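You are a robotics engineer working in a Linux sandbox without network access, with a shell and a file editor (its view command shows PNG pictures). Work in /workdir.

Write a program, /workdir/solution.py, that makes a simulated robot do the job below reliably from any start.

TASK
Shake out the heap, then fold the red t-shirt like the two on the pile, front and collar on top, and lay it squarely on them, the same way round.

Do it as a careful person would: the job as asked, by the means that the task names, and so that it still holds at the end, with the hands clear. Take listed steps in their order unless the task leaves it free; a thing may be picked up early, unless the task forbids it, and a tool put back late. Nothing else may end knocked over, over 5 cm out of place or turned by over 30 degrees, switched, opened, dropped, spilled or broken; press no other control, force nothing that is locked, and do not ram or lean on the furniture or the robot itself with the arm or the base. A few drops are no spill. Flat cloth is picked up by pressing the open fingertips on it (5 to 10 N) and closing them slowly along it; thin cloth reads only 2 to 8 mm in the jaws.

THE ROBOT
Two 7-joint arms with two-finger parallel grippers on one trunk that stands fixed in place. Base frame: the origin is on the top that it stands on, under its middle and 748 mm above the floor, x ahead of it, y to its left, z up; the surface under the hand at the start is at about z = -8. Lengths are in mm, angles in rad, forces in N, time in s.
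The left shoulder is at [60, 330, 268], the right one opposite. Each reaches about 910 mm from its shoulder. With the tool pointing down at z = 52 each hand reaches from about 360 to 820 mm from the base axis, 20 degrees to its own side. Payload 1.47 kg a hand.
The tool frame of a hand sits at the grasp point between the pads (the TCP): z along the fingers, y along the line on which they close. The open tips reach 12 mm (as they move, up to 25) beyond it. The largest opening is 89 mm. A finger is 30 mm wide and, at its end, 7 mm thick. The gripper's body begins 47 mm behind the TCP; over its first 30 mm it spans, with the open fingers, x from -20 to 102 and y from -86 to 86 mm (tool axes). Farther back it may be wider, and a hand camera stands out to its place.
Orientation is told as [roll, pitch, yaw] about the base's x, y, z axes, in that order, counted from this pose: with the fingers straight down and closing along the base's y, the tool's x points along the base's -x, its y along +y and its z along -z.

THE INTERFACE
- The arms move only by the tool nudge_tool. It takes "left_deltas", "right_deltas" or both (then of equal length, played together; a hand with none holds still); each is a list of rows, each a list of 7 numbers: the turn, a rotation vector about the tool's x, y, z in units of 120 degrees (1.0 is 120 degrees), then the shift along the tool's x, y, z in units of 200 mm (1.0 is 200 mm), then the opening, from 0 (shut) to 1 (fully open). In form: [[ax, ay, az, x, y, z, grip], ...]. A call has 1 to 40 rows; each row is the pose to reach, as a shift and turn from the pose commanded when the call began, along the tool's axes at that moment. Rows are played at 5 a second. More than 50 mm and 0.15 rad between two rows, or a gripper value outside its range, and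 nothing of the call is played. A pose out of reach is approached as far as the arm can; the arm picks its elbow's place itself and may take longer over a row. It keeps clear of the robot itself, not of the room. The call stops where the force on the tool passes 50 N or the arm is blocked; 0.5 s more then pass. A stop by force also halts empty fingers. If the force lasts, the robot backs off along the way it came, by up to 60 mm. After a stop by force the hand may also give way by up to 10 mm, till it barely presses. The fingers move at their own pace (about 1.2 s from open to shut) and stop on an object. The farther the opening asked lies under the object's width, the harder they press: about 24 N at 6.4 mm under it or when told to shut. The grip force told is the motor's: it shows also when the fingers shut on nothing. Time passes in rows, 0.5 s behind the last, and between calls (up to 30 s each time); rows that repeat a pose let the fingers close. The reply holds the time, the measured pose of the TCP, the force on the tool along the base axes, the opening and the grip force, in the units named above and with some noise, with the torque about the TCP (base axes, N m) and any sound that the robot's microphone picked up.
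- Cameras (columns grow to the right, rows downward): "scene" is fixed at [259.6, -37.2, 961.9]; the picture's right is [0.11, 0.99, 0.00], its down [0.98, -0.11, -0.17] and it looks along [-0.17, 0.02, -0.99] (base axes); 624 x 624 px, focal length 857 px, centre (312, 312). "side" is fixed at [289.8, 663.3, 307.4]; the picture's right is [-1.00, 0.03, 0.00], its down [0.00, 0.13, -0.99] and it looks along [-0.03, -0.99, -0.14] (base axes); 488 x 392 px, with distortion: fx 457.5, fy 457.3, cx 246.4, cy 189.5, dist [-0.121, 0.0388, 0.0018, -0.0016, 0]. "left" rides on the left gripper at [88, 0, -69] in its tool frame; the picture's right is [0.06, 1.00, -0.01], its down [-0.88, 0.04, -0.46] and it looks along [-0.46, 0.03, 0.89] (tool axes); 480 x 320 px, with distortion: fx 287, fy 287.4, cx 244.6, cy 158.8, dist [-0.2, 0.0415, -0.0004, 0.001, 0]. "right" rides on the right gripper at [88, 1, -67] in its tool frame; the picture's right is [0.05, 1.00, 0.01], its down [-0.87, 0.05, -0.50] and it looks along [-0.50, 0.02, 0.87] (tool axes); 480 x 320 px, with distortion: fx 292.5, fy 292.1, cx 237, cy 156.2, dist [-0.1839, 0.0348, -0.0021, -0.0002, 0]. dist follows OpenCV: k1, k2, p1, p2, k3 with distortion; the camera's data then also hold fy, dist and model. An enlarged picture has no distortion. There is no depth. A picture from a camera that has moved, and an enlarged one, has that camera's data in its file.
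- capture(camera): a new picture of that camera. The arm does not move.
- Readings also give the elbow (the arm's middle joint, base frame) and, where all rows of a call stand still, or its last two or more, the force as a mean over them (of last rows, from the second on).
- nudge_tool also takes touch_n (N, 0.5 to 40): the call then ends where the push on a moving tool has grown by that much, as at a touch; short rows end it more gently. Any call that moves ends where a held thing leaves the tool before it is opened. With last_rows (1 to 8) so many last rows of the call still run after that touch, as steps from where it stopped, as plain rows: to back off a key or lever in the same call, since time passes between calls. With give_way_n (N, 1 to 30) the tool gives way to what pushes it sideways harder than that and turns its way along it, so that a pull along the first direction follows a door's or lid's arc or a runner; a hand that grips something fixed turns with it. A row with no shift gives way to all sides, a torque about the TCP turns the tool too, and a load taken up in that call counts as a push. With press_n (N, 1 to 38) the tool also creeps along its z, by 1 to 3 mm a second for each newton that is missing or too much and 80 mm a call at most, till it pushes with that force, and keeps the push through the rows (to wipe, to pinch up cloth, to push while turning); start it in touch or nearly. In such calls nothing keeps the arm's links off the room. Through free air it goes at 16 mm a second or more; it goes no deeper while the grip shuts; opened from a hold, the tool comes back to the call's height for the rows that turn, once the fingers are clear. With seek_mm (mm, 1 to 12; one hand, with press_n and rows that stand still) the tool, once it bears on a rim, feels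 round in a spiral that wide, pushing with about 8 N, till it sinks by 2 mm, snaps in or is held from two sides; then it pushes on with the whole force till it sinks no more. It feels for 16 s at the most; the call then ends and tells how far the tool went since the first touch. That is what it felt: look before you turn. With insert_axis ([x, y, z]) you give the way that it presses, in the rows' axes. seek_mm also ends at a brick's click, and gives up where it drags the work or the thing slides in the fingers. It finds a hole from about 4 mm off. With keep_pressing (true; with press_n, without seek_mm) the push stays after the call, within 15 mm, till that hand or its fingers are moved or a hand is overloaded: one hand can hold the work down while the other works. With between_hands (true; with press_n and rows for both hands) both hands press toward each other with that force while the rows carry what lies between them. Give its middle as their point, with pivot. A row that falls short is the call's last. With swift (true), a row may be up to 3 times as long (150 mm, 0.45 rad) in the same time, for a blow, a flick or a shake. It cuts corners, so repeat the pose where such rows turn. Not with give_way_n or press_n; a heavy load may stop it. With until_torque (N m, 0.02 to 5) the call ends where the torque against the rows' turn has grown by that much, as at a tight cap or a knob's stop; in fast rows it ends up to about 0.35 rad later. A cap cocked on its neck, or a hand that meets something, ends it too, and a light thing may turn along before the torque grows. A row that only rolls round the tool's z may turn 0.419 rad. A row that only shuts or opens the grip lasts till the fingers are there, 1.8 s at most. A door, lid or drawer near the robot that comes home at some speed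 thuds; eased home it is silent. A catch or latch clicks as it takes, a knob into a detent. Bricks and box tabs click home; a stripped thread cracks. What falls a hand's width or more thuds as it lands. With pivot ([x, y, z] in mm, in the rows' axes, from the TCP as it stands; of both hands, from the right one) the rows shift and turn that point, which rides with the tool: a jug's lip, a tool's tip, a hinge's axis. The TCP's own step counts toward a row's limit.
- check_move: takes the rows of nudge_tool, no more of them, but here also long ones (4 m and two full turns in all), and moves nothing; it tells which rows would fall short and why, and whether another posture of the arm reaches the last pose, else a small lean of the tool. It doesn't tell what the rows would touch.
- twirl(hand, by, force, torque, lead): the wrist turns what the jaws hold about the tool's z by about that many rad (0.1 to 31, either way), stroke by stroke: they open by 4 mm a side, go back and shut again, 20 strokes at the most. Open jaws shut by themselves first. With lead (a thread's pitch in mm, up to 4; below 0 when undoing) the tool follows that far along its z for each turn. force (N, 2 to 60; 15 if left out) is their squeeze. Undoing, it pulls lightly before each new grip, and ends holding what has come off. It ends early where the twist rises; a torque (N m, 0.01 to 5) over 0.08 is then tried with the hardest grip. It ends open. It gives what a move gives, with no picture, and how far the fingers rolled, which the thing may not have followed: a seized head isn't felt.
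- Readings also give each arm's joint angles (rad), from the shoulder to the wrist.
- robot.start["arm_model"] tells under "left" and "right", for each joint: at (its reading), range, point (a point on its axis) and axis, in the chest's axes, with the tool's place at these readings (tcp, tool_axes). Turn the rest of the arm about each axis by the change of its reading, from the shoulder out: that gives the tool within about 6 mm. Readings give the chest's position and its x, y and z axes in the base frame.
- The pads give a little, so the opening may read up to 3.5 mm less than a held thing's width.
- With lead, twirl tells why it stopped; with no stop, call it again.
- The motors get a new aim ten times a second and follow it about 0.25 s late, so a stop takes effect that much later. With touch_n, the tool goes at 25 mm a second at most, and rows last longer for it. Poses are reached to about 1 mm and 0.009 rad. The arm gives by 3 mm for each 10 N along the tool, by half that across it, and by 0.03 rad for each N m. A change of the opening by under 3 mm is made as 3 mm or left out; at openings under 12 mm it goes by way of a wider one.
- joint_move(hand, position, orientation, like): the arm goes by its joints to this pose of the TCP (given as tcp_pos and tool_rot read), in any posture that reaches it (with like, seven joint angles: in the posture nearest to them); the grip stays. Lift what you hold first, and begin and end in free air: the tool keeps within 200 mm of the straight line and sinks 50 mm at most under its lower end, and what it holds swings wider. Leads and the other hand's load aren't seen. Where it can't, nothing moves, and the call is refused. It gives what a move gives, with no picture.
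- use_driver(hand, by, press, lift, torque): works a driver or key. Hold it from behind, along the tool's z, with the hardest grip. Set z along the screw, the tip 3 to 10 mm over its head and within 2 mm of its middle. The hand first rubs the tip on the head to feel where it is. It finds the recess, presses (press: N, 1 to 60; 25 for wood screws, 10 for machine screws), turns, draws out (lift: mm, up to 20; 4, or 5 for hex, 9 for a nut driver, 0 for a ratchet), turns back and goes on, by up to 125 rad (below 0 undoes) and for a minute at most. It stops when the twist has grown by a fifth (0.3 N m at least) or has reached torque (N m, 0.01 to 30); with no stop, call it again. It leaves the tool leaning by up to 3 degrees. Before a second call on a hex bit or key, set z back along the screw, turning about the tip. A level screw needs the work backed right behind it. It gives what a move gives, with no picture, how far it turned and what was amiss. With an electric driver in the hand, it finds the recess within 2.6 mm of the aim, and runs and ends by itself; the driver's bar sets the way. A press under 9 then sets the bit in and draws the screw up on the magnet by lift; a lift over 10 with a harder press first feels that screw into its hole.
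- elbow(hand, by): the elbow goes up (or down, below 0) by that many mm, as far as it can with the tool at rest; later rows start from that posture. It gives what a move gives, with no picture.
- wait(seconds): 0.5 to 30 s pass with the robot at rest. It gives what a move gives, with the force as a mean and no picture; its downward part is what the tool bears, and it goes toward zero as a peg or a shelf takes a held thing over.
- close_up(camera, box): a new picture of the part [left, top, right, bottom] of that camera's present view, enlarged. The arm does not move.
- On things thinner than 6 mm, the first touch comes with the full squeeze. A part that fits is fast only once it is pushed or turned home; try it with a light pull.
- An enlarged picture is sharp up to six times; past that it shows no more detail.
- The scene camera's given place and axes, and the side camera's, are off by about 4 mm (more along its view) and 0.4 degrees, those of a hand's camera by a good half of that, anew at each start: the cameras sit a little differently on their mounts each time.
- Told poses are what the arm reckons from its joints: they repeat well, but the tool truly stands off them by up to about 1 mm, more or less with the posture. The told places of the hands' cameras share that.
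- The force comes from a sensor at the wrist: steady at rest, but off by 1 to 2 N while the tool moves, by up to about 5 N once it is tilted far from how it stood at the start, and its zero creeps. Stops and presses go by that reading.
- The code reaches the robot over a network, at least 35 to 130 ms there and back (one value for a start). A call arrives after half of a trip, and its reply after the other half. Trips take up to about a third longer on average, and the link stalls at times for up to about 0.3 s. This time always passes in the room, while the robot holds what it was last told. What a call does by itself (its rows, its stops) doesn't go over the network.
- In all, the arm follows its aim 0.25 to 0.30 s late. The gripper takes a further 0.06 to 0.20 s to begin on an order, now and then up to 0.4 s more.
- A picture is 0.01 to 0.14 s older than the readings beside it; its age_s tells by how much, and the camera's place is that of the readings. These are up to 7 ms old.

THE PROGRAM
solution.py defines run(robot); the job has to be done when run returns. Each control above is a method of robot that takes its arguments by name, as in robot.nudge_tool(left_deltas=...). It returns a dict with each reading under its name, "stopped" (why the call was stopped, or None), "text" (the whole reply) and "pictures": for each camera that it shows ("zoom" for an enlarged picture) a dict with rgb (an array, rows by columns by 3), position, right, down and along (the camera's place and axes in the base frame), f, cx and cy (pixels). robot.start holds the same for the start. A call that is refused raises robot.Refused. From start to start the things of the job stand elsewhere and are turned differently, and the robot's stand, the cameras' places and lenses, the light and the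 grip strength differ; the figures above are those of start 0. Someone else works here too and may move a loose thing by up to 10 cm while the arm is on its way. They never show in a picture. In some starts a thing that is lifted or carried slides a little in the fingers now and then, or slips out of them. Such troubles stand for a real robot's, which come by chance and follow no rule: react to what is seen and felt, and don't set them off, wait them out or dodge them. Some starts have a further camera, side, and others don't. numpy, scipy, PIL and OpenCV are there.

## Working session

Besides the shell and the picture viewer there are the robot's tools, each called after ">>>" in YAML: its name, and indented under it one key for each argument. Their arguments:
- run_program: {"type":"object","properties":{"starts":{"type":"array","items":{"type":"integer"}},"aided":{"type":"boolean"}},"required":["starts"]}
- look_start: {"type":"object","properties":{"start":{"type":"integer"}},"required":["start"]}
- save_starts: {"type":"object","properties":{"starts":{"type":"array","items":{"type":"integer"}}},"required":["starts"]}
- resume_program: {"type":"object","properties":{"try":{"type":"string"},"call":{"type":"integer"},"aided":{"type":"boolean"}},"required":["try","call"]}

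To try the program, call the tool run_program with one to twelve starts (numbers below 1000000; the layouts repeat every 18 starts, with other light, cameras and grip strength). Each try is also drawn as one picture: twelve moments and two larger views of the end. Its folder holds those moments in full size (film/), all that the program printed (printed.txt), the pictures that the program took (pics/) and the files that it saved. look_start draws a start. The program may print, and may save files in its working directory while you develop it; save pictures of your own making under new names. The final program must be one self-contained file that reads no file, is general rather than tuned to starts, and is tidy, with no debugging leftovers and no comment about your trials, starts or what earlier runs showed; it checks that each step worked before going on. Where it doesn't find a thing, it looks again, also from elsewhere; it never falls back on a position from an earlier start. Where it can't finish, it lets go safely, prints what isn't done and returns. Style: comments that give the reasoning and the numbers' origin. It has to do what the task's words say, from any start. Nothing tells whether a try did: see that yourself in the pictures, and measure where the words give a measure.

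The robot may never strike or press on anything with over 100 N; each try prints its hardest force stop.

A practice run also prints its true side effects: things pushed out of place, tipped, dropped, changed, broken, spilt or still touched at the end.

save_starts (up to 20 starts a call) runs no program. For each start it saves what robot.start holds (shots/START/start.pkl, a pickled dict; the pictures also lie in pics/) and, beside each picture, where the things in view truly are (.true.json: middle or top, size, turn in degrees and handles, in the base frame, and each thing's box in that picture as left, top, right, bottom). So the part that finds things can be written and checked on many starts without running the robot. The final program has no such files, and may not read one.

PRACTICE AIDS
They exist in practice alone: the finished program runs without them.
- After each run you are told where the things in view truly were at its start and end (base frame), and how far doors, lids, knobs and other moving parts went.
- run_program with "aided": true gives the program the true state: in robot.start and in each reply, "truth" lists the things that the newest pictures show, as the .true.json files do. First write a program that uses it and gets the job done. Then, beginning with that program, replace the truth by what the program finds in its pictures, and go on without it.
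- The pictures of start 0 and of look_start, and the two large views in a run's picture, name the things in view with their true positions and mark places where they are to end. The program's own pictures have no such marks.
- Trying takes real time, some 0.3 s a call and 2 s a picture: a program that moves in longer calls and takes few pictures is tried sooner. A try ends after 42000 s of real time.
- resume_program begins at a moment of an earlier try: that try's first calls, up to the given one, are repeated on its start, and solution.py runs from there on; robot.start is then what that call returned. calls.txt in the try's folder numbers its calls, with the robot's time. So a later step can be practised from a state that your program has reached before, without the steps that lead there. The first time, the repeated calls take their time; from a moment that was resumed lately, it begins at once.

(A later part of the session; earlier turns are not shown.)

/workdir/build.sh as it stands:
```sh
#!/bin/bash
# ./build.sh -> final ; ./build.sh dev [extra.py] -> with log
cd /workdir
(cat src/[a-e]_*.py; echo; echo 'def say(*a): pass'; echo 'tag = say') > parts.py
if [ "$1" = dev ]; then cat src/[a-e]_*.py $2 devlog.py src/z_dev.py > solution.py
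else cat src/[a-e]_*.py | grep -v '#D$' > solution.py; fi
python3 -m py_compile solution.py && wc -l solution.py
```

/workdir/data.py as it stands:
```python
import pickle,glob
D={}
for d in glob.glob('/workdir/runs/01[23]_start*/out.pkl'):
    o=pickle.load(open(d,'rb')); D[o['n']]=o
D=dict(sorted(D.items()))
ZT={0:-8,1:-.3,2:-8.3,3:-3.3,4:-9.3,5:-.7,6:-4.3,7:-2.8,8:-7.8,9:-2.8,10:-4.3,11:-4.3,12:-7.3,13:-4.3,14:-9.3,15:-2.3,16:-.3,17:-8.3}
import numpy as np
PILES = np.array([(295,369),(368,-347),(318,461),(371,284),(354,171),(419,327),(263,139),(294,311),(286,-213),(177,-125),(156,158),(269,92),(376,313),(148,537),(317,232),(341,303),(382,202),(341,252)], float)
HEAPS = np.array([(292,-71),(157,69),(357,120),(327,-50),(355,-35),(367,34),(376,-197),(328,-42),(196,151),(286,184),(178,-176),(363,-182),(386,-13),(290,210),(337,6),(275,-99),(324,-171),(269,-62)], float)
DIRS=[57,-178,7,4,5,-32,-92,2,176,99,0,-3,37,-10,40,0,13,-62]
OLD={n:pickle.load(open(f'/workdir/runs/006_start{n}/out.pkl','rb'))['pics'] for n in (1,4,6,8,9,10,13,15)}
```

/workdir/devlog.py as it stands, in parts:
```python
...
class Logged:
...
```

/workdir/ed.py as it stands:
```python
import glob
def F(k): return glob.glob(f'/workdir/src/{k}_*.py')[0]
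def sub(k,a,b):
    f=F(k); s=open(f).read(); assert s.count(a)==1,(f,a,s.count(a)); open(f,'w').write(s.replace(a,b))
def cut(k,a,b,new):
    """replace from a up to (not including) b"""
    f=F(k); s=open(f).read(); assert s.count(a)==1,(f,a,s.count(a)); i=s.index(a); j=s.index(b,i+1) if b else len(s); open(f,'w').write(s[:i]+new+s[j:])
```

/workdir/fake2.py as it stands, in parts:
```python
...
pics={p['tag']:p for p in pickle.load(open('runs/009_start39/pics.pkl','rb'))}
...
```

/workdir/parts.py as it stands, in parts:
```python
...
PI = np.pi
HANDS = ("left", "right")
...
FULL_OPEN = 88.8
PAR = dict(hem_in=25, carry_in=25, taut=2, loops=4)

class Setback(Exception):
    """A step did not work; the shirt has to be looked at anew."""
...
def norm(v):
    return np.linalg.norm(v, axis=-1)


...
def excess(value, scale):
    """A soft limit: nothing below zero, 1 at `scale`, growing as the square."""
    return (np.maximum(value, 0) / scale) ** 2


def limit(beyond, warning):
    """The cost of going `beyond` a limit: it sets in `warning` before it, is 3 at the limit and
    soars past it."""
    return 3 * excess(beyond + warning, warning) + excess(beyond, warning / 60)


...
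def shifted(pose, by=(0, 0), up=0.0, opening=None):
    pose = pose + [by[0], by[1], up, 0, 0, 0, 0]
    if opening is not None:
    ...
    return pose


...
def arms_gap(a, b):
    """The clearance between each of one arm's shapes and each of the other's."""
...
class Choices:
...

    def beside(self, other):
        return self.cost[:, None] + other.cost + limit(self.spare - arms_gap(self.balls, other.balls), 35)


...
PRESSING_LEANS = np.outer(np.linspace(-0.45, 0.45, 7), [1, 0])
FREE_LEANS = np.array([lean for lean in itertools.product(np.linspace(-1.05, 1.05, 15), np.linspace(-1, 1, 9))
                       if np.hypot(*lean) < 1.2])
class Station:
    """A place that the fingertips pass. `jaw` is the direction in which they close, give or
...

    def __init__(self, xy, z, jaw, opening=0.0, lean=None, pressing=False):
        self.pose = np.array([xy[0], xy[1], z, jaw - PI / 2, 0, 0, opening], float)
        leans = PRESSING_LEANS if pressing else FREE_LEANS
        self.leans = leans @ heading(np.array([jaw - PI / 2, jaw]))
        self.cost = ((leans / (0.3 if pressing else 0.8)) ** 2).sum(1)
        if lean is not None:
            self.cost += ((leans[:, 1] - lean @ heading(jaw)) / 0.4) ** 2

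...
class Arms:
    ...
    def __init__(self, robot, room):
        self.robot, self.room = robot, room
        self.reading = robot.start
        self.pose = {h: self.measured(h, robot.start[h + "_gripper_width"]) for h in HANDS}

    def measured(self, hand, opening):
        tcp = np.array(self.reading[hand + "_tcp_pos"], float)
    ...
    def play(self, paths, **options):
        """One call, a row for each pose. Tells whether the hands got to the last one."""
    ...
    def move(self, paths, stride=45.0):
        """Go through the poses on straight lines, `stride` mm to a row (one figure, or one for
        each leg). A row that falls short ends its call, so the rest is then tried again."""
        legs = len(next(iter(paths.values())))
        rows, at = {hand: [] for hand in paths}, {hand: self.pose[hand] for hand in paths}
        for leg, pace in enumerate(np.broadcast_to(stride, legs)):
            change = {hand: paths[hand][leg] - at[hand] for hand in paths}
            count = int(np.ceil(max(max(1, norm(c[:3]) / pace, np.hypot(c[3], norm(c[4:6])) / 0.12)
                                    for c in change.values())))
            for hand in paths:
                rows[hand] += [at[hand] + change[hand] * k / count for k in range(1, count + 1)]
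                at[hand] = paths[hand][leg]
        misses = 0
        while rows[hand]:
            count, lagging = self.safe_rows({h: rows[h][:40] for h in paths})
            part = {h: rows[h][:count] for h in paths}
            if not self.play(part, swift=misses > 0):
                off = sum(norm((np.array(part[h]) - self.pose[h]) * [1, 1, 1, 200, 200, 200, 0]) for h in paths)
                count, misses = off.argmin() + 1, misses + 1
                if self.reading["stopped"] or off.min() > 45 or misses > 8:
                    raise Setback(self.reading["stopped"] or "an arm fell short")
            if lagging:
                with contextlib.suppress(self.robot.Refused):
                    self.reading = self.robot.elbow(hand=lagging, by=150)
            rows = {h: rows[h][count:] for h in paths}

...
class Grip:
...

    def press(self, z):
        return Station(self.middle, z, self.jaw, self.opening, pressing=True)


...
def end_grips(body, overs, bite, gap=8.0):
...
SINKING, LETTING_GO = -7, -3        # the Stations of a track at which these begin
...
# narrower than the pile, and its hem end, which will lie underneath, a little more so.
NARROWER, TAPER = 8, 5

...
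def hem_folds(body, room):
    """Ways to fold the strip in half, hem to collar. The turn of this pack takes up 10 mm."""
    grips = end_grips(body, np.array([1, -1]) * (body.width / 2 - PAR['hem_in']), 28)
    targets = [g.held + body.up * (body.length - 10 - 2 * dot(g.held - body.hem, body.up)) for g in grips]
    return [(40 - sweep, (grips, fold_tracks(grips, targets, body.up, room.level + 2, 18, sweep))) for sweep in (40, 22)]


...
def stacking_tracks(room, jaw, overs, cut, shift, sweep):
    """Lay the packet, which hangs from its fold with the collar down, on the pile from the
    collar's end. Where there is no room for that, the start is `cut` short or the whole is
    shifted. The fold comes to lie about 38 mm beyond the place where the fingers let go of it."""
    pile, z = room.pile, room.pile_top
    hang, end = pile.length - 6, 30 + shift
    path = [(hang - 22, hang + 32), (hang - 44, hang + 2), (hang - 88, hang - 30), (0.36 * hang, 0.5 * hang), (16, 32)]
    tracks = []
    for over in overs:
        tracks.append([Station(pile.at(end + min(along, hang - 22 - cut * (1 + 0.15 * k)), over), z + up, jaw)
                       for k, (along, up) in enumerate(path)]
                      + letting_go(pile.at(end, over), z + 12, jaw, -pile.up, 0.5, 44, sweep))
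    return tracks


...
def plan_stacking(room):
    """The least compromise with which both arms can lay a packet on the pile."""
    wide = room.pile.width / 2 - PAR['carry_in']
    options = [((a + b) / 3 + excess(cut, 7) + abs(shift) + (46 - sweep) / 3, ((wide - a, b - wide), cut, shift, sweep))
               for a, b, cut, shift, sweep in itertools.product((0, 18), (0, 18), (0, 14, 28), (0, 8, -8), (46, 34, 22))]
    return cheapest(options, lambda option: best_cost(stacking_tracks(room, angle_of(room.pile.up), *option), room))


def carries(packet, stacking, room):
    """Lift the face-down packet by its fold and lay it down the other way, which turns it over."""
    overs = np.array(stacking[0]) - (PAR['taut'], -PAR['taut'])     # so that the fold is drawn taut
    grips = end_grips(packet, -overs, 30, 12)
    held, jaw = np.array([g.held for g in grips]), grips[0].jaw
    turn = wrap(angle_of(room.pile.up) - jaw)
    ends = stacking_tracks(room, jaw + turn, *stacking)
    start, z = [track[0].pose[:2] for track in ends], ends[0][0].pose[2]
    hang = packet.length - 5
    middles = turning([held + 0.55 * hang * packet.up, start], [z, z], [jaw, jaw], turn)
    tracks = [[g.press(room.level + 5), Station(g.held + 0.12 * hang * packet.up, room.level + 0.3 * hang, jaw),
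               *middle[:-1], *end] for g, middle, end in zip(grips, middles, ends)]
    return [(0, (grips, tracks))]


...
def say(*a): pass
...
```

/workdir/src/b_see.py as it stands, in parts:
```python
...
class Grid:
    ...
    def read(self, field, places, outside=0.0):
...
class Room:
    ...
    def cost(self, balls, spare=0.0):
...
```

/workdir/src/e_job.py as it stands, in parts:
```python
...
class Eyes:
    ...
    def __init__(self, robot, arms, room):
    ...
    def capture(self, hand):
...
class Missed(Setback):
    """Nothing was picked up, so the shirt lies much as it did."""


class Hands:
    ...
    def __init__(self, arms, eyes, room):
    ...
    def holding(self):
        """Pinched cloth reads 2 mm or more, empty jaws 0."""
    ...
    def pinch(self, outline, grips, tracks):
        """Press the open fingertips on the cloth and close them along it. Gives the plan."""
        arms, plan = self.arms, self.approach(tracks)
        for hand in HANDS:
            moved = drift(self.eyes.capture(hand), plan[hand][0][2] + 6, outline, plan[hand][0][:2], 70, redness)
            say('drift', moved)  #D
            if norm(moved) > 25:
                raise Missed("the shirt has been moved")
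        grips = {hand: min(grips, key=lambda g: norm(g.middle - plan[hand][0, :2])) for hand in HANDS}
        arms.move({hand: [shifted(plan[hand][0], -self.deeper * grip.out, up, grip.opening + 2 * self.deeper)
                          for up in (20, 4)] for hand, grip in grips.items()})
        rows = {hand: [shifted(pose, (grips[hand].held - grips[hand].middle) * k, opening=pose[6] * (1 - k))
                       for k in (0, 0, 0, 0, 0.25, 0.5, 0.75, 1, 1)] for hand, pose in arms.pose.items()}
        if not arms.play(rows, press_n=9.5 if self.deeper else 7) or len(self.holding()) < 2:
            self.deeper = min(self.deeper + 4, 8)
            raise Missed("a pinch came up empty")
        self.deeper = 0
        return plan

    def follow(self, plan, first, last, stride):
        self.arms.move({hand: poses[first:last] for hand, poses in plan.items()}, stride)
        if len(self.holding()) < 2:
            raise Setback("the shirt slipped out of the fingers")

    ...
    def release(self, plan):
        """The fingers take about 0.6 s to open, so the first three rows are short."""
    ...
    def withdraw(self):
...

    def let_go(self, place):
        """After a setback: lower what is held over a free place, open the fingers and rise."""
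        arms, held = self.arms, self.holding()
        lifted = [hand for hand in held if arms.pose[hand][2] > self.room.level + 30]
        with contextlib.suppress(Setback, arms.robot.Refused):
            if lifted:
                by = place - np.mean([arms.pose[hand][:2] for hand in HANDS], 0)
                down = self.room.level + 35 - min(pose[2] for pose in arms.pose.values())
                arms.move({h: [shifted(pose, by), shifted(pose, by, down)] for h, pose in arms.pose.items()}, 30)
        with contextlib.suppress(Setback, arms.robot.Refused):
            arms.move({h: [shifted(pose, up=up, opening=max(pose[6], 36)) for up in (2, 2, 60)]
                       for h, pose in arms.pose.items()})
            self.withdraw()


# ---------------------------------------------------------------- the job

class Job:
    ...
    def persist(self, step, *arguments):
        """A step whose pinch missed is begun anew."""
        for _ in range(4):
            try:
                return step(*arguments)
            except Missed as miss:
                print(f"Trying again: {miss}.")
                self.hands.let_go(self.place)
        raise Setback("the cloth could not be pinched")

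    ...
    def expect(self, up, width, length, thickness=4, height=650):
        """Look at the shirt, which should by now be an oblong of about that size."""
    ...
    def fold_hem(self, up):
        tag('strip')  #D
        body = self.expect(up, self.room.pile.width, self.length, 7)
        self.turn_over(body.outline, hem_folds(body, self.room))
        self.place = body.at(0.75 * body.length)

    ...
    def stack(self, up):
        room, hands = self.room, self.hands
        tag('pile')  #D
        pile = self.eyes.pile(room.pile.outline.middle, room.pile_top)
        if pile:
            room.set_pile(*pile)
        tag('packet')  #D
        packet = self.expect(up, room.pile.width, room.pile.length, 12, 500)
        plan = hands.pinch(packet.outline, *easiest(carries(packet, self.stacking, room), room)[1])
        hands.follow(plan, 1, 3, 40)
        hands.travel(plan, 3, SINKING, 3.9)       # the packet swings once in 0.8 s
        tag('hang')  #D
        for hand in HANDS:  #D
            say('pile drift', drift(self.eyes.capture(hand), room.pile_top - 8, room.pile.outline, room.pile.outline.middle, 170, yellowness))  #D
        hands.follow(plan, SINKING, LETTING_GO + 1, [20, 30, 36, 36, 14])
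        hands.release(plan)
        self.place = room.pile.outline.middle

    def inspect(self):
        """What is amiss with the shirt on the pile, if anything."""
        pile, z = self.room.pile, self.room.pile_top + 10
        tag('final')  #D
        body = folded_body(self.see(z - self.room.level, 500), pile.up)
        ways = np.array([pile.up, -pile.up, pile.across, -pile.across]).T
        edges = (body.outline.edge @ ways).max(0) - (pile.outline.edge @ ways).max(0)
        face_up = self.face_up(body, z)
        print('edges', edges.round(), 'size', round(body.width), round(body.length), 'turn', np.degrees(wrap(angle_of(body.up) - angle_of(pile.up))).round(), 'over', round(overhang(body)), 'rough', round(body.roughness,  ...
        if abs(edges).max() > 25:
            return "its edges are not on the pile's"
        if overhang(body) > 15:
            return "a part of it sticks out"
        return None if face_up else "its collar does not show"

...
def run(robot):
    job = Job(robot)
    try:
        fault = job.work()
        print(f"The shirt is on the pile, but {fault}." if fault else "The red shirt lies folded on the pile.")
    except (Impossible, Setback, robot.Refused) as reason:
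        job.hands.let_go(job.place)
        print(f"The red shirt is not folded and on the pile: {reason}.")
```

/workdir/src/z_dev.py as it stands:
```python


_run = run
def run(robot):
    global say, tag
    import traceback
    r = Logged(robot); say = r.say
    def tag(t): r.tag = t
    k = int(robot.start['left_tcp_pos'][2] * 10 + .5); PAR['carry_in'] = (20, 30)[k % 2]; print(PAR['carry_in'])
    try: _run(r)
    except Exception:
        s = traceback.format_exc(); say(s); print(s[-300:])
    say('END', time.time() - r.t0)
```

View /workdir/tmp/a.png

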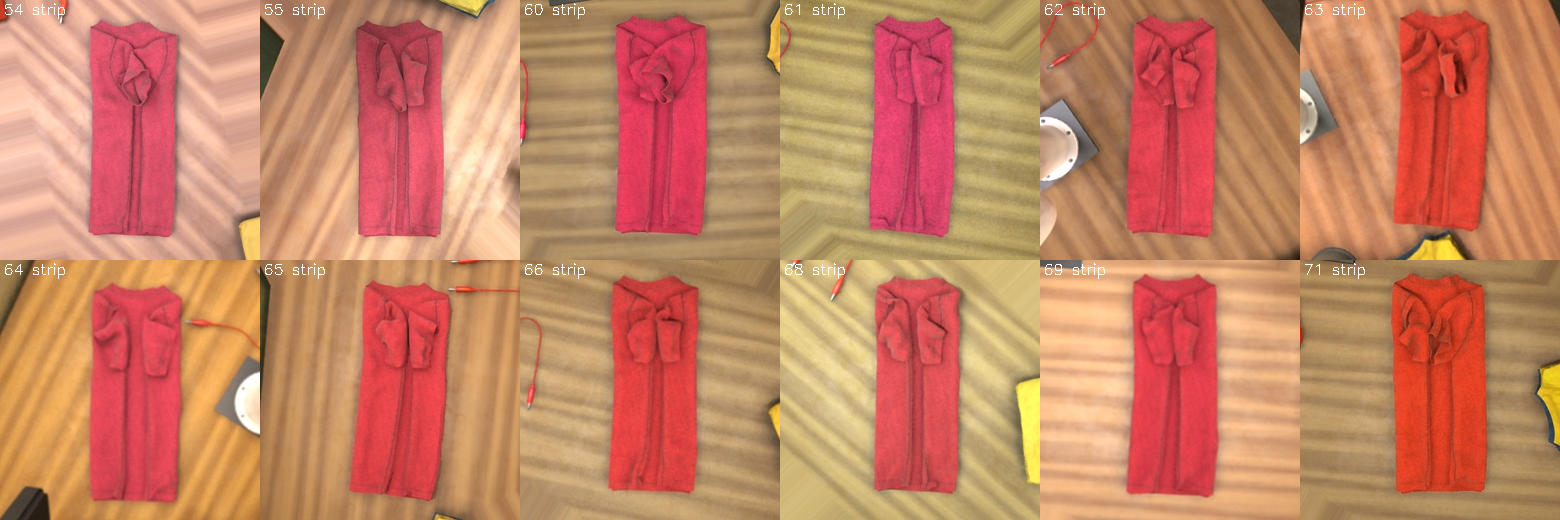

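```bash
cd /workdir && grep -h 'drift' runs/016_*/log.txt | sed 's/-0\./0./g; s/ \+/ /g; s/\[ /[/' | sort | uniq -c; python3 - <<'E'
from ed import *
sub('a',"PAR = dict(hem_in=25, carry_in=25, taut=2, loops=4)","PAR = dict(hem_in=25, carry_in=30, taut=2, loops=4, bite=30, tilt=0.0, roll=18)")
sub('c',"""    def __init__(self, xy, z, jaw, opening=0.0, lean=None, pressing=False):
        self.pose = np.array([xy[0], xy[1], z, jaw - PI / 2, 0, 0, opening], float)
        leans = PRESSING_LEANS if pressing else FREE_LEANS
""","""    def __init__(self, xy, z, jaw, opening=0.0, lean=None, pressing=False, tilt=0.0):
        self.pose = np.array([xy[0], xy[1], z, jaw - PI / 2, 0, 0, opening], float)
        leans = PRESSING_LEANS + (0, tilt) if pressing else FREE_LEANS
""")
sub('d',"""    def press(self, z):
        return Station(self.middle, z, self.jaw, self.opening, pressing=True)""","""    def press(self, z, tilt=0.0):
        return Station(self.middle, z, self.jaw, self.opening, pressing=True, tilt=tilt)""")
sub('c',"""    def beside(self, other):
        return self.cost[:, None] + other.cost + limit(self.spare - arms_gap(self.balls, other.balls), 35)
""","""    def beside(self, right):
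        \"\"\"The cost of each pairing of these, the left hand's, with the right hand's. Hands that
        have passed each other leave the elbows no leeway, however they lean.\"\"\"
        return (self.cost[:, None] + right.cost + limit(self.spare - arms_gap(self.balls, right.balls), 35)
                + excess(right.poses[:, 1] - self.poses[:, [1]] - 10, 9))
""")
sub('d',"NARROWER, TAPER = 8, 5","NARROWER, TAPER = 16, 3")
sub('d','''    """Ways to fold the strip in half, hem to collar. The turn of this pack takes up 10 mm."""
''','''    """Ways to fold the strip in half, hem to collar. The turn of this pack takes up 12 mm. The
    collar's half is left short, since the pinch that lifts the packet rolls the fold on."""
    reach = 2 * (body.length - room.pile.length + PAR['roll']) - 12
''')
sub('d',"body.up * (body.length - 10 - 2 * dot","body.up * (reach - 2 * dot")
sub('d',"""    shifted. The fold comes to lie about 38 mm beyond the place where the fingers let go of it.\"\"\"
    pile, z = room.pile, room.pile_top
    hang, end = pile.length - 6, 30 + shift
    path = [(hang - 22, hang + 32), (hang - 44, hang + 2), (hang - 88, hang - 30), (0.36 * hang, 0.5 * hang), (16, 32)]
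""","""    shifted. Some 16 mm of the packet's length are up between the fingers.\"\"\"
    pile, z = room.pile, room.pile_top
    hang, end = pile.length - 16, 18 + shift
    path = [(hang - 2, hang + 32), (hang - 24, hang - 4), (hang - 68, hang - 36), (0.42 * hang, 0.5 * hang), (18, 32)]
""")
sub('d',"min(along, hang - 22 - cut","min(along, hang - 2 - cut")
sub('d',"grips = end_grips(packet, -overs, 30, 12)","grips = end_grips(packet, -overs, PAR['bite'], 12)")
sub('d',"g.press(room.level + 5), Station","g.press(room.level + 5 - 20 * PAR['tilt'], PAR['tilt']), Station")
sub('d',"hang = packet.length - 5\n","hang = room.pile.length - 10\n")
sub('d',"(46 - sweep) / 3,","(40 - sweep) / 3,"); sub('d',"(46, 34, 22))]","(40, 30, 20))]")
# trail
sub('c',"""        self.pose = {h: self.measured(h, robot.start[h + "_gripper_width"]) for h in HANDS}
""","""        self.pose = {h: self.measured(h, robot.start[h + "_gripper_width"]) for h in HANDS}
        self.trail = []         # the pairs of poses passed since the last pinch
""")
sub('c',"""            if not self.play(part, swift=misses > 0):
                off = sum(norm((np.array(part[h]) - self.pose[h]) * [1, 1, 1, 200, 200, 200, 0]) for h in paths)
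                count, misses = off.argmin() + 1, misses + 1
                if self.reading["stopped"] or off.min() > 45 or misses > 8:
                    raise Setback(self.reading["stopped"] or "an arm fell short")
""","""            stuck = False
            if not self.play(part, swift=misses > 0):
                off = sum(norm((np.array(part[h]) - self.pose[h]) * [1, 1, 1, 200, 200, 200, 0]) for h in paths)
                count, misses = off.argmin() + 1, misses + 1
                stuck = bool(self.reading["stopped"] or off.min() > 45 or misses > 8)
            self.trail += [{**self.pose, **{h: part[h][k] for h in paths}} for k in range(count - stuck)]
            if stuck:
                raise Setback(self.reading["stopped"] or "an arm fell short")
""")
sub('e',"""        if not arms.play(rows, press_n=9.5 if self.deeper else 7) or len(self.holding()) < 2:
""","""        closed = arms.play(rows, press_n=9.5 if self.deeper else 7)
        arms.trail = [{hand: shifted(pose, up=12) for hand, pose in arms.pose.items()}]
        if not closed or len(self.holding()) < 2:
""")
cut('e',"    def let_go(self, place):","# ---------------------------------------------------------------- the job",'''    def let_go(self):
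        """After a setback: take what is held back the way it came, open the fingers and rise."""
        arms = self.arms
        with contextlib.suppress(Setback, arms.robot.Refused):
            if self.holding():
                arms.move({hand: [poses[hand] for poses in reversed(arms.trail)] for hand in HANDS}, 46)
        with contextlib.suppress(Setback, arms.robot.Refused):
            arms.move({h: [shifted(pose, up=up, opening=max(pose[6], 36)) for up in (2, 2, 60)]
                       for h, pose in arms.pose.items()})
            self.withdraw()


''')
s=open('src/e_job.py').read().replace("let_go(self.place)","let_go()").replace("let_go(job.place)","let_go()"); open('src/e_job.py','w').write(s)
sub('e','''raise Setback("the shirt slipped out of the fingers")''','''raise Missed("the shirt slipped out of the fingers")''')
sub('e','''"""Nothing was picked up, so the shirt lies much as it did."""''','''"""A grip failed. Once put back, the shirt may lie as it did before."""''')
sub('e',"packet = self.expect(up, room.pile.width, room.pile.length, 12, 500)","packet = self.expect(up, room.pile.width - NARROWER, room.pile.length + PAR['roll'] / 2, 12, 500)")
sub('e',"body = self.expect(up, self.room.pile.width, self.length, 7)","body = self.expect(up, self.room.pile.width - NARROWER, self.length, 7)")
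sub('e',"""        hands.follow(plan, SINKING, LETTING_GO + 1, [20, 30, 36, 36, 14])
        hands.release(plan)
""","""        self.side_view(150)  #D
        hands.follow(plan, SINKING, LETTING_GO + 1, [20, 30, 36, 36, 14])
        hands.release(plan)
        tag('laid'); self.side_view(40)  #D
""")
sub('e',"""    def inspect(self):""","""    def side_view(self, z):  #D
        if 'side' in self.arms.robot.start['pictures']:  #D
            self.arms.robot.capture(camera='side')  #D
  #D
    def inspect(self):""")
s=open('src/z_dev.py').read().split('\n')
s=[("""    V = [dict(carry_in=30), dict(carry_in=38), dict(bite=40, roll=26), dict(tilt=.25, roll=10)]
    k = int(robot.start['left_tcp_pos'][2] * 10 + .5) % len(V); PAR.update(V[k]); print(V[k]); say(V[k])""" if 'left_tcp_pos' in l else l) for l in s]
open('src/z_dev.py','w').write('\n'.join(s))
E
./build.sh dev; python3 - <<'E'
import pickle
print({n:int(pickle.load(open(f'/workdir/shots/{n}/start.pkl','rb'))['left_tcp_pos'][2]*10+.5) for n in range(18)})
E
cat fake2.py | head -50; timeout 500 python3 fake2.py 2>&1 | tail -5
```

```text
    146 drift [0. 0.]
     22 pile drift [0. 0.]
1623 solution.py
{0: 2843, 1: 2812, 2: 3552, 3: 3693, 4: 2327, 5: 2732, 6: 3203, 7: 2955, 8: 3644, 9: 3595, 10: 3685, 11: 3254, 12: 3147, 13: 3307, 14: 3049, 15: 3690, 16: 2728, 17: 2696}
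# dry run for python errors: reaches every row, replays outlines
import pickle,sys,numpy as np,time
from scipy.spatial.transform import Rotation as Rot
import parts as P; from parts import *; from data import D; from fake import Fake
np.set_printoptions(precision=1,suppress=True,linewidth=220)
class F2(Fake):
    def nudge_tool(s,**kw):
        l=Fake.nudge_tool(s,**kw); l['stopped']=None
        for h in HANDS:
            a=Arms.__new__(Arms); a.reading=l; l[h+'_joint angles']=list(arm_shape(h,a.measured(h,40))[1])
        if kw.get('touch_n')==3:
            l['stopped']='touch'; h=[h for h in HANDS if h+'_deltas' in kw][0]; l[h+'_tcp_pos'][2]=-3.3+tip_reach(40)
        return l
    def joint_move(s,hand,position,orientation,like):
        l=dict(s.l); l[hand+'_tcp_pos']=position; l[hand+'_tool_rot']=orientation; l[hand+'_joint angles']=like; l['stopped']=None; s.l=l; return l
    def elbow(s,**k): print('elbow'); return s.l
    def capture(s,camera):
        s.n=getattr(s,'n',0)+1
        return {'pictures':{camera:s.start['pictures'][camera] if s.n<3 else D[3]['survey_'+camera]}}
    def close_up(s,camera,box): return {'pictures':{'zoom':D[3]['pileZ']}}
st=pickle.load(open('shots/3/start.pkl','rb'))
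pics={p['tag']:p for p in pickle.load(open('runs/009_start39/pics.pkl','rb'))}
seq=[D[3]['heapZ']]+[pics[k] for k in ('laid1_rightZ','laid2_rightZ','laid2_rightZ','laid2_rightZ','sides_rightZ','half_rightZ','final_leftZ')]
def see(self,thickness=4,height=650):
    self.eyes.look(self.place,height); k=len(seq); o=self.eyes.red_in(seq.pop(0),thickness-3,Grid([360,50],450))
    if k==4: o=Outline(o.grid,o.mask&(o.grid.places()[...,1]>-150))
    self.place=o.middle; return o
Job.see=see; P.drift=lambda *a:np.zeros(2); P.say=lambda *a: print(*[x for x in a if not isinstance(x,dict)])
t=time.time(); run(F2(st,[])); print(time.time()-t)
Starting over: a fold did not lie as it should.
   route right [3, 6, 6, 6, 9]
   route left [3, 6, 6, 6, 9]
The red shirt is not folded and on the pile: the shirt could not be folded.
25.215473890304565
```

```bash
cd /workdir && sed -i 's/^Job.see=see;/P.NARROWER=0; Job.see=see;/' fake2.py && timeout 500 python3 fake2.py 2>&1 | grep -v route | tail -5 | cut -c1-200; python3 - <<'E'
import sys; sys.path.insert(0,'/workdir')
from data import HEAPS
import numpy as np
H=[[int(v) for v in HEAPS[n]] for n in range(18)]
open('/workdir/src/z_dev.py','w').write(f'''

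_run = run
HEAPS = {H}
def run(robot):
    global say, tag
    import traceback
    r = Logged(robot); say = r.say
    def tag(t): r.tag = t
    t = r.truth.get('red t-shirt')
    if t:
        layout = int(np.argmin(norm(np.array(HEAPS) - t['middle'][:2]))); PAR.update(VAR.get(layout, {{}})); say('VAR', layout, VAR.get(layout))
    try: _run(r)
    except Exception:
        s = traceback.format_exc(); say(s); print(s[-300:])
    say('END', time.time() - r.t0)
''')
import pickle
print({k:v for k,v in pickle.load(open('/workdir/runs/016_start66/pics.pkl','rb'))[0]['truth']['red t-shirt'].items()})
E
cat > var.py <<'E'
VAR = {}
for ns, v in (((3, 6, 12), dict(carry_in=30)), ((4, 11, 14), dict(carry_in=38)), ((5, 7, 16), dict(bite=40, roll=26)), ((15, 17, 9), dict(tilt=.25, roll=10))):
    for n in ns: VAR[n] = v
E
./build.sh dev var.py
```

```text
    ~~~~~~~~~~~~~~~~~~~~~~~^^^^^^^^^^^^^^^
  File "/workdir/fake2.py", line 19, in capture
    return {'pictures':{camera:s.start['pictures'][camera] if s.n<3 else D[3]['survey_'+camera]}}
                                                                         ~~~~^^^^^^^^^^^^^^^^^^
KeyError: 'survey_side'
{'name': 'red t-shirt', 'centre': [386.0, -13.0, 25.0], 'corners': [[280.0, 25.0, -3.0], [448.0, -125.0, 1.0], [490.0, -45.0, -5.0], [304.0, 77.0, -4.0]], 'top_z': 104.0, 'own_corners': [[308.0, -27.0, -6.0], [379.0, -10.0, -6.0], [447.0, -105.0, -6.0], [323.0, 57.0, -6.0]], 'lies_open': 0.21, 'neck': [472.0, -26.0, -2.0]}
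1628 solution.py
```

```bash
cd /workdir && sed -i "s/t\['middle'\]/t['centre']/" src/z_dev.py && sed -i "s/if s.n<3 else/if s.n<3 or camera=='side' else/" fake2.py && ./build.sh dev var.py && timeout 500 python3 fake2.py 2>&1 | grep -v route | tail -3 | cut -c1-200
```

```text
1628 solution.py
edges [-18.  20.  21.  10.] size 200 224 turn -3.0 over 10 rough 7.7 True
The red shirt lies folded on the pile.
23.19685173034668
```

>>> run_program:
  starts: [219,76,77,78,79,81,83,84,86,87,88,89]
  aided: true

```text
start 219: the program ran to its end; ended at 267 s after 149 calls; force stops 0; side effects: none; picture: runs/017_start219/film.png
truly, at the start (base frame, mm): red t-shirt middle [327.0, -50.0, 29.0], its own corners (two of the hem, then the upper outer ends) [[251.0, -27.0, -2.0], [321.0, -45.0, -2.0], [339.0, -160.0, -2.0], [301.0, 41.0, -2.0]], the middle of its top edge [398.0, -100.0, 2.0], 20% lying open; red banana plug middle [381.0, -450.0, 3.0], turned -76.0 degrees; red banana plug middle [387.0, -476.0, 3.0], turned -71.0 degrees; folded yellow t-shirt middle [371.0, 284.0, 27.0]; red patch lead middle [290.0, -492.0, 0.0]; folded blue t-shirt middle [375.0, 291.0, 7.0]; blue banana plug middle [388.0, -532.0, 3.0], turned -88.0 degrees; blue banana plug middle [390.0, -590.0, 3.0], turned -88.0 degrees
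truly, at the end (base frame, mm): red t-shirt middle [332.0, 274.0, 47.0], its own corners (two of the hem, then the upper outer ends) [[431.0, 362.0, 46.0], [436.0, 264.0, 48.0], [349.0, 259.0, 55.0], [346.0, 202.0, 43.0]], the middle of its top edge [440.0, 293.0, 42.0], 25% lying open; folded yellow t-shirt middle [368.0, 284.0, 24.0]; blue patch lead middle [291.0, -564.0, 0.0]; red patch lead middle [290.0, -492.0, 0.0]; blue banana plug middle [388.0, -532.0, 3.0], turned -88.0 degrees; folded blue t-shirt middle [375.0, 291.0, 6.0]; blue banana plug middle [390.0, -590.0, 3.0], turned -88.0 degrees; red banana plug middle [387.0, -476.0, 3.0], turned -71.0 degrees; red banana plug middle [381.0, -450.0, 3.0], turned -76.0 degrees
edges [-23.  31.  14.   0.] size 173 226 turn 4.0 over 14 rough 10.8 True
The shirt is on the pile, but its edges are not on the pile's.

start 76: the program ran to its end; ended at 259 s after 151 calls; force stops 0; side effects: none; picture: runs/017_start76/film.png
truly, at the start (base frame, mm): red t-shirt middle [355.0, -35.0, 22.0], its own corners (two of the hem, then the upper outer ends) [[285.0, -72.0, -8.0], [347.0, -35.0, -8.0], [441.0, -104.0, -8.0], [272.0, 12.0, -8.0]], the middle of its top edge [440.0, -20.0, -4.0], 20% lying open; folded yellow t-shirt middle [354.0, 171.0, 20.0]; red banana plug middle [334.0, -396.0, -4.0], turned -42.0 degrees; folded blue t-shirt middle [358.0, 178.0, 0.0]; red banana plug middle [357.0, -442.0, -4.0], turned -24.0 degrees; red patch lead middle [275.0, -485.0, -7.0]; blue banana plug middle [382.0, -532.0, -4.0], turned -89.0 degrees
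truly, at the end (base frame, mm): red t-shirt middle [325.0, 168.0, 42.0], its own corners (two of the hem, then the upper outer ends) [[415.0, 197.0, 41.0], [449.0, 136.0, 40.0], [339.0, 154.0, 48.0], [346.0, 196.0, 44.0]], the middle of its top edge [428.0, 172.0, 42.0], 24% lying open; folded yellow t-shirt middle [352.0, 171.0, 18.0]; blue patch lead middle [284.0, -564.0, -7.0]; folded blue t-shirt middle [358.0, 178.0, 0.0]; red patch lead middle [275.0, -485.0, -7.0]; blue banana plug middle [382.0, -532.0, -4.0], turned -89.0 degrees; blue banana plug middle [383.0, -590.0, -4.0], turned -89.0 degrees; red banana plug middle [357.0, -442.0, -4.0], turned -24.0 degrees; red banana plug middle [334.0, -396.0, -4.0], turned -42.0 degrees
edges [-18.  23.  -2.   1.] size 171 220 turn -2.0 over 7 rough 7.6 True
The red shirt lies folded on the pile.

start 77: the program ran to its end; ended at 267 s after 148 calls; force stops 0; side effects: none; picture: runs/017_start77/film.png
truly, at the start (base frame, mm): red t-shirt middle [367.0, 34.0, 31.0], its own corners (two of the hem, then the upper outer ends) [[289.0, 52.0, 1.0], [361.0, 39.0, 1.0], [385.0, -75.0, 0.0], [336.0, 123.0, 0.0]], the middle of its top edge [440.0, -12.0, 5.0], 21% lying open; folded yellow t-shirt middle [419.0, 327.0, 29.0]; folded blue t-shirt middle [427.0, 329.0, 9.0]; red banana plug middle [352.0, -314.0, 5.0], turned -99.0 degrees; red patch lead middle [234.0, -328.0, 2.0]; blue banana plug middle [330.0, -478.0, 5.0], turned -96.0 degrees
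truly, at the end (base frame, mm): red t-shirt middle [379.0, 352.0, 51.0], its own corners (two of the hem, then the upper outer ends) [[493.0, 315.0, 52.0], [469.0, 283.0, 46.0], [390.0, 330.0, 70.0], [388.0, 355.0, 49.0]], the middle of its top edge [460.0, 296.0, 58.0], 22% lying open; folded yellow t-shirt middle [418.0, 327.0, 27.0]; blue banana plug middle [324.0, -536.0, 5.0], turned -96.0 degrees; blue banana plug middle [330.0, -478.0, 5.0], turned -96.0 degrees; folded blue t-shirt middle [427.0, 329.0, 9.0]; blue patch lead middle [228.0, -497.0, 2.0]; door bolt middle [769.0, 633.0, 479.0], slid to 0.0 (shut 0.0, open 40.0); red banana plug middle [302.0, -393.0, 5.0], turned -100.0 degrees
truly, parts that move: door bolt slides from 0 (shut) to 40 (open) mm: 0 at the start, 0 to 0 on the way, 0 at the end
edges [-38.  35.  -5.  -8.] size 158 216 turn 3.0 over 8 rough 8.8 True
The shirt is on the pile, but its edges are not on the pile's.

start 78: the program ran to its end; ended at 243 s after 114 calls; force stops 0; side effects: none; picture: runs/017_start78/film.png
truly, at the start (base frame, mm): red t-shirt middle [376.0, -197.0, 27.0], its own corners (two of the hem, then the upper outer ends) [[300.0, -175.0, -3.0], [371.0, -192.0, -3.0], [390.0, -307.0, -3.0], [349.0, -107.0, -3.0]], the middle of its top edge [447.0, -247.0, 1.0], 21% lying open; red banana plug middle [383.0, -487.0, 2.0], turned -104.0 degrees; red banana plug middle [397.0, -528.0, 1.0], turned -96.0 degrees; folded yellow t-shirt middle [263.0, 139.0, 26.0]; red patch lead middle [293.0, -496.0, -2.0]; folded blue t-shirt middle [269.0, 133.0, 6.0]; blue banana plug middle [274.0, -571.0, 1.0], turned -36.0 degrees; blue banana plug middle [366.0, -643.0, 2.0],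 turned -50.0 degrees; blue patch lead middle [253.0, -676.0, -2.0]
truly, at the end (base frame, mm): red t-shirt middle [436.0, -158.0, 5.0], its own corners (two of the hem, then the upper outer ends) [[577.0, 22.0, 15.0], [610.0, -67.0, 27.0], [409.0, -244.0, 8.0], [343.0, -207.0, 25.0]], the middle of its top edge [318.0, -308.0, -2.0], 48% lying open
Starting over: a fold did not lie as it should.
The red shirt is not folded and on the pile: the shirt could not be folded.

start 79: the program ran to its end; ended at 292 s after 149 calls; force stops 0; side effects: none; picture: runs/017_start79/film.png
truly, at the start (base frame, mm): red t-shirt middle [328.0, -42.0, 29.0], its own corners (two of the hem, then the upper outer ends) [[251.0, -61.0, -1.0], [321.0, -40.0, -1.0], [394.0, -131.0, -2.0], [260.0, 24.0, -2.0]], the middle of its top edge [415.0, -50.0, 2.0], 20% lying open; folded yellow t-shirt middle [294.0, 311.0, 27.0]; folded blue t-shirt middle [299.0, 318.0, 7.0]; red banana plug middle [389.0, -391.0, 3.0], turned -101.0 degrees; red patch lead middle [277.0, -391.0, 0.0]; red banana plug middle [356.0, -409.0, 3.0], turned -77.0 degrees
truly, at the end (base frame, mm): red t-shirt middle [233.0, 303.0, 47.0], its own corners (two of the hem, then the upper outer ends) [[343.0, 355.0, 50.0], [358.0, 287.0, 48.0], [224.0, 245.0, 39.0], [224.0, 335.0, 42.0]], the middle of its top edge [330.0, 304.0, 55.0], 23% lying open; folded yellow t-shirt middle [292.0, 311.0, 24.0]; blue patch lead middle [316.0, -512.0, 0.0]; folded blue t-shirt middle [299.0, 318.0, 6.0]; blue banana plug middle [413.0, -526.0, 3.0], turned -112.0 degrees; blue banana plug middle [405.0, -465.0, 3.0], turned -75.0 degrees; red banana plug middle [356.0, -409.0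, 3.0], turned -77.0 degrees; red patch lead middle [277.0, -391.0, 0.0]; door bolt middle [603.0, 696.0, 477.0], slid to 0.0 (shut 0.0, open 40.0); red banana plug middle [389.0, -391.0, 3.0], turned -101.0 degrees
truly, parts that move: door bolt slides from 0 (shut) to 40 (open) mm: 0 at the start, 0 to 0 on the way, 0 at the end
edges [-46.  42.  -1.   2.] size 168 214 turn 2.0 over 8 rough 10.6 True
The shirt is on the pile, but its edges are not on the pile's.

start 81: the program ran to its end; ended at 300 s after 154 calls; force stops 0; side effects: none; picture: runs/017_start81/film.png
truly, at the start (base frame, mm): red t-shirt middle [286.0, 184.0, 29.0], its own corners (two of the hem, then the upper outer ends) [[365.0, 176.0, -1.0], [292.0, 180.0, -1.0], [253.0, 290.0, -2.0], [328.0, 100.0, -2.0]], the middle of its top edge [207.0, 220.0, 3.0], 21% lying open; red patch lead middle [288.0, 514.0, 0.0]; red banana plug middle [235.0, 588.0, 3.0], turned 56.0 degrees; blue patch lead middle [329.0, 673.0, 0.0]; red banana plug middle [167.0, 520.0, 3.0], turned 80.0 degrees; folded yellow t-shirt middle [177.0, -125.0, 27.0]
truly, at the end (base frame, mm): red t-shirt middle [175.0, -150.0, 53.0], its own corners (two of the hem, then the upper outer ends) [[101.0, -63.0, 53.0], [183.0, -60.0, 46.0], [134.0, -153.0, 55.0], [235.0, -125.0, 49.0]], the middle of its top edge [145.0, -45.0, 49.0], 24% lying open; folded yellow t-shirt middle [177.0, -127.0, 25.0]; red patch lead middle [288.0, 514.0, 0.0]; red banana plug middle [235.0, 588.0, 3.0], turned 56.0 degrees; folded blue t-shirt middle [170.0, -121.0, 7.0]; red banana plug middle [167.0, 520.0, 3.0], turned 80.0 degrees
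edges [ -8.  15.  16. -10.] size 174 216 turn 4.0 over 8 rough 8.2 True
The red shirt lies folded on the pile.

start 83: the program ran to its end; ended at 300 s after 149 calls; force stops 0; side effects: none; picture: runs/017_start83/film.png
truly, at the start (base frame, mm): red t-shirt middle [363.0, -182.0, 27.0], its own corners (two of the hem, then the upper outer ends) [[285.0, -192.0, -3.0], [357.0, -179.0, -3.0], [419.0, -278.0, -3.0], [304.0, -109.0, -3.0]], the middle of its top edge [448.0, -200.0, 1.0], 20% lying open; blue banana plug middle [358.0, -558.0, 1.0], turned -80.0 degrees; red banana plug middle [318.0, -507.0, 1.0], turned -82.0 degrees; red banana plug middle [322.0, -450.0, 1.0], turned -88.0 degrees; folded yellow t-shirt middle [269.0, 92.0, 25.0]; blue banana plug middle [340.0, -622.0, 1.0], turned -87.0 degrees; folded blue t-shirt middle [275.0, 98.0, 5.0]; blue patch lead middle [251.0, -594.0, -2.0]; red patch lead middle [222.0, -485.0, -2.0]
truly, at the end (base frame, mm): red t-shirt middle [252.0, 96.0, 47.0], its own corners (two of the hem, then the upper outer ends) [[325.0, 143.0, 54.0], [333.0, 29.0, 37.0], [283.0, 67.0, 45.0], [317.0, 144.0, 53.0]], the middle of its top edge [354.0, 55.0, 38.0], 26% lying open; folded yellow t-shirt middle [266.0, 93.0, 23.0]; red banana plug middle [318.0, -508.0, 1.0], turned -83.0 degrees; blue banana plug middle [358.0, -558.0, 1.0], turned -80.0 degrees; blue patch lead middle [251.0, -594.0, -2.0]; blue banana plug middle [340.0, -622.0, 1.0], turned -87.0 degrees; red banana plug middle [318.0, -446.0, 1.0], turned -89.0 degrees; folded blue t-shirt middle [274.0, 99.0, 5.0]; red patch lead middle [220.0, -483.0, -2.0]
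edges [ 1. 12.  3. 10.] size 177 230 turn -5.0 over 6 rough 10.4 True
The red shirt lies folded on the pile.

start 84: the program ran to its end; ended at 259 s after 147 calls; force stops 0; side effects: none; picture: runs/017_start84/film.png
truly, at the start (base frame, mm): red t-shirt middle [386.0, -13.0, 25.0], its own corners (two of the hem, then the upper outer ends) [[308.0, -27.0, -6.0], [379.0, -10.0, -6.0], [447.0, -105.0, -6.0], [323.0, 57.0, -6.0]], the middle of its top edge [472.0, -26.0, -2.0], 21% lying open; folded yellow t-shirt middle [376.0, 313.0, 23.0]; folded blue t-shirt middle [376.0, 321.0, 3.0]; red banana plug middle [460.0, -278.0, -1.0], turned -84.0 degrees; red banana plug middle [471.0, -330.0, -1.0], turned -75.0 degrees; red patch lead middle [369.0, -322.0, -4.0]; blue banana plug middle [467.0, -447.0, -1.0], turned -114.0 degrees; blue patch lead middle [371.0, -445.0, -4.0]; blue banana plug middle [464.0, -497.0, -1.0], turned -102.0 degrees
truly, at the end (base frame, mm): red t-shirt middle [361.0, 305.0, 43.0], its own corners (two of the hem, then the upper outer ends) [[380.0, 437.0, 34.0], [467.0, 342.0, 38.0], [405.0, 292.0, 45.0], [342.0, 365.0, 46.0]], the middle of its top edge [445.0, 357.0, 38.0], 28% lying open; folded yellow t-shirt middle [375.0, 312.0, 21.0]; folded blue t-shirt middle [376.0, 321.0, 2.0]; blue patch lead middle [371.0, -445.0, -4.0]; blue banana plug middle [464.0, -497.0, -1.0], turned -102.0 degrees; blue banana plug middle [467.0, -447.0, -1.0], turned -114.0 degrees
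truly, parts that move: door bolt slides from 0 (shut) to 40 (open) mm: 0 at the start, 0 to 0 on the way, 0 at the end
edges [-14.   8.  27.   5.] size 199 208 turn 3.0 over 9 rough 11.4 True
The shirt is on the pile, but its edges are not on the pile's.

start 86: the program ran to its end; ended at 288 s after 150 calls; force stops 0; side effects: none; picture: runs/017_start86/film.png
truly, at the start (base frame, mm): red t-shirt middle [337.0, 6.0, 22.0], its own corners (two of the hem, then the upper outer ends) [[259.0, -6.0, -8.0], [330.0, 9.0, -8.0], [395.0, -89.0, -8.0], [276.0, 78.0, -8.0]], the middle of its top edge [423.0, -10.0, -4.0], 21% lying open; red banana plug middle [322.0, -315.0, -4.0], turned -82.0 degrees; folded yellow t-shirt middle [317.0, 232.0, 20.0]; folded blue t-shirt middle [317.0, 240.0, 0.0]; red patch lead middle [215.0, -359.0, -7.0]; red banana plug middle [303.0, -403.0, -4.0], turned -90.0 degrees
truly, at the end (base frame, mm): red t-shirt middle [298.0, 213.0, 43.0], its own corners (two of the hem, then the upper outer ends) [[329.0, 325.0, 35.0], [401.0, 253.0, 37.0], [337.0, 209.0, 54.0], [303.0, 232.0, 40.0]], the middle of its top edge [401.0, 259.0, 36.0], 26% lying open; folded yellow t-shirt middle [317.0, 232.0, 19.0]; blue banana plug middle [277.0, -549.0, -4.0], turned -97.0 degrees; blue banana plug middle [284.0, -491.0, -4.0], turned -97.0 degrees; folded blue t-shirt middle [317.0, 240.0, 0.0]; blue patch lead middle [182.0, -509.0, -7.0]; red banana plug middle [303.0, -403.0, -4.0], turned -90.0 degrees; wiring chart middle [535.0, -719.0, 123.0], turned -97.0 degrees; red patch lead middle [211.0, -359.0, -7.0]
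edges [-13.  23.  13.  13.] size 188 222 turn 0.0 over 11 rough 15.4 True
The red shirt lies folded on the pile.

start 87: the program ran to its end; ended at 323 s after 162 calls; force stops 0; side effects: none; picture: runs/017_start87/film.png
truly, at the start (base frame, mm): red t-shirt middle [275.0, -99.0, 30.0], its own corners (two of the hem, then the upper outer ends) [[196.0, -91.0, -1.0], [269.0, -94.0, -1.0], [309.0, -204.0, -1.0], [232.0, -14.0, -1.0]], the middle of its top edge [354.0, -133.0, 3.0], 21% lying open; red banana plug middle [302.0, -404.0, 3.0], turned -59.0 degrees; folded yellow t-shirt middle [341.0, 303.0, 28.0]; red banana plug middle [291.0, -511.0, 4.0], turned -73.0 degrees; red patch lead middle [203.0, -473.0, 0.0]; blue banana plug middle [293.0, -533.0, 3.0], turned -83.0 degrees; folded blue t-shirt middle [346.0, 309.0, 8.0]
truly, at the end (base frame, mm): red t-shirt middle [308.0, 307.0, 51.0], its own corners (two of the hem, then the upper outer ends) [[395.0, 345.0, 50.0], [409.0, 285.0, 45.0], [350.0, 297.0, 59.0], [322.0, 343.0, 61.0]], the middle of its top edge [414.0, 302.0, 40.0], 23% lying open; door bolt middle [578.0, 627.0, 478.0], slid to 0.0 (shut 0.0, open 40.0); folded yellow t-shirt middle [340.0, 303.0, 26.0]; blue banana plug middle [293.0, -533.0, 3.0], turned -83.0 degrees; red banana plug middle [291.0, -511.0, 4.0], turned -73.0 degrees; blue banana plug middle [265.0, -626.0, 4.0], turned -98.0 degrees; folded blue t-shirt middle [346.0, 309.0, 7.0]; blue patch lead middle [182.0, -571.0, 0.0]; red patch lead middle [203.0, -473.0, 0.0]; red banana plug middle [302.0, -404.0, 3.0], turned -59.0 degrees; wiring chart middle [574.0, -722.0, 130.0], turned -88.0 degrees
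truly, parts that move: door bolt slides from 0 (shut) to 40 (open) mm: 0 at the start, 0 to 0 on the way, 0 at the end
edges [-25.  23.   3.  -9.] size 162 214 turn 2.0 over 8 rough 6.1 True
The shirt is on the pile, but its edges are not on the pile's.

start 88: the program ran to its end; ended at 258 s after 151 calls; force stops 0; side effects: none; picture: runs/017_start88/film.png
truly, at the start (base frame, mm): red t-shirt middle [324.0, -171.0, 32.0], its own corners (two of the hem, then the upper outer ends) [[245.0, -174.0, 1.0], [318.0, -167.0, 1.0], [372.0, -271.0, 1.0], [271.0, -93.0, 1.0]], the middle of its top edge [408.0, -195.0, 5.0], 20% lying open; red banana plug middle [366.0, -421.0, 6.0], turned -103.0 degrees; folded yellow t-shirt middle [382.0, 202.0, 30.0]; red patch lead middle [251.0, -442.0, 3.0]; red banana plug middle [326.0, -496.0, 6.0], turned -97.0 degrees; folded blue t-shirt middle [386.0, 210.0, 10.0]; blue patch lead middle [277.0, -577.0, 3.0]
truly, at the end (base frame, mm): red t-shirt middle [350.0, 193.0, 49.0], its own corners (two of the hem, then the upper outer ends) [[454.0, 267.0, 60.0], [481.0, 192.0, 54.0], [339.0, 178.0, 46.0], [341.0, 243.0, 53.0]], the middle of its top edge [436.0, 229.0, 63.0], 26% lying open; door bolt middle [621.0, 582.0, 480.0], slid to 0.0 (shut 0.0, open 40.0); folded yellow t-shirt middle [380.0, 202.0, 27.0]; red banana plug middle [326.0, -496.0, 6.0], turned -97.0 degrees; blue patch lead middle [277.0, -577.0, 3.0]; blue banana plug middle [333.0, -612.0, 6.0], turned -69.0 degrees; blue banana plug middle [382.0, -620.0, 6.0], turned -131.0 degrees; folded blue t-shirt middle [386.0, 210.0, 9.0]; red patch lead middle [251.0, -442.0, 3.0]; red banana plug middle [366.0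, -421.0, 6.0], turned -103.0 degrees
truly, parts that move: door bolt slides from 0 (shut) to 40 (open) mm: 0 at the start, 0 to 0 on the way, 0 at the end
edges [-12.  24.   9.   5.] size 180 224 turn 1.0 over 9 rough 9.7 True
The red shirt lies folded on the pile.

start 89: the program ran to its end; ended at 324 s after 164 calls; force stops 0; side effects: none; picture: runs/017_start89/film.png
truly, at the start (base frame, mm): red t-shirt middle [269.0, -62.0, 24.0], its own corners (two of the hem, then the upper outer ends) [[190.0, -56.0, -7.0], [263.0, -58.0, -7.0], [305.0, -167.0, -7.0], [225.0, 21.0, -7.0]], the middle of its top edge [350.0, -96.0, -3.0], 21% lying open; folded yellow t-shirt middle [341.0, 252.0, 22.0]; red banana plug middle [352.0, -381.0, -2.0], turned -56.0 degrees; red banana plug middle [300.0, -354.0, -2.0], turned -80.0 degrees; folded blue t-shirt middle [349.0, 249.0, 2.0]; red patch lead middle [242.0, -414.0, -5.0]; blue banana plug middle [300.0, -481.0, -2.0], turned -70.0 degrees
truly, at the end (base frame, mm): red t-shirt middle [331.0, 267.0, 47.0], its own corners (two of the hem, then the upper outer ends) [[380.0, 190.0, 38.0], [337.0, 153.0, 39.0], [304.0, 235.0, 43.0], [377.0, 267.0, 52.0]], the middle of its top edge [363.0, 167.0, 39.0], 24% lying open; folded yellow t-shirt middle [340.0, 253.0, 20.0]; blue banana plug middle [304.0, -545.0, -2.0], turned -52.0 degrees; blue banana plug middle [300.0, -481.0, -2.0], turned -70.0 degrees; folded blue t-shirt middle [348.0, 250.0, 1.0]; blue patch lead middle [210.0, -543.0, -5.0]; door bolt middle [557.0, 697.0, 472.0], slid to 0.0 (shut 0.0, open 40.0); red patch lead middle [242.0, -414.0, -5.0]; red banana plug middle [352.0, -381.0, -2.0], turned -56.0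 degrees; red banana plug middle [300.0, -354.0, -2.0], turned -80.0 degrees
truly, parts that move: door bolt slides from 0 (shut) to 40 (open) mm: 0 at the start, 0 to 0 on the way, 0 at the end
edges [-7.  7. -8.  5.] size 166 214 turn -2.0 over 7 rough 7.6 True
The red shirt lies folded on the pile.
```

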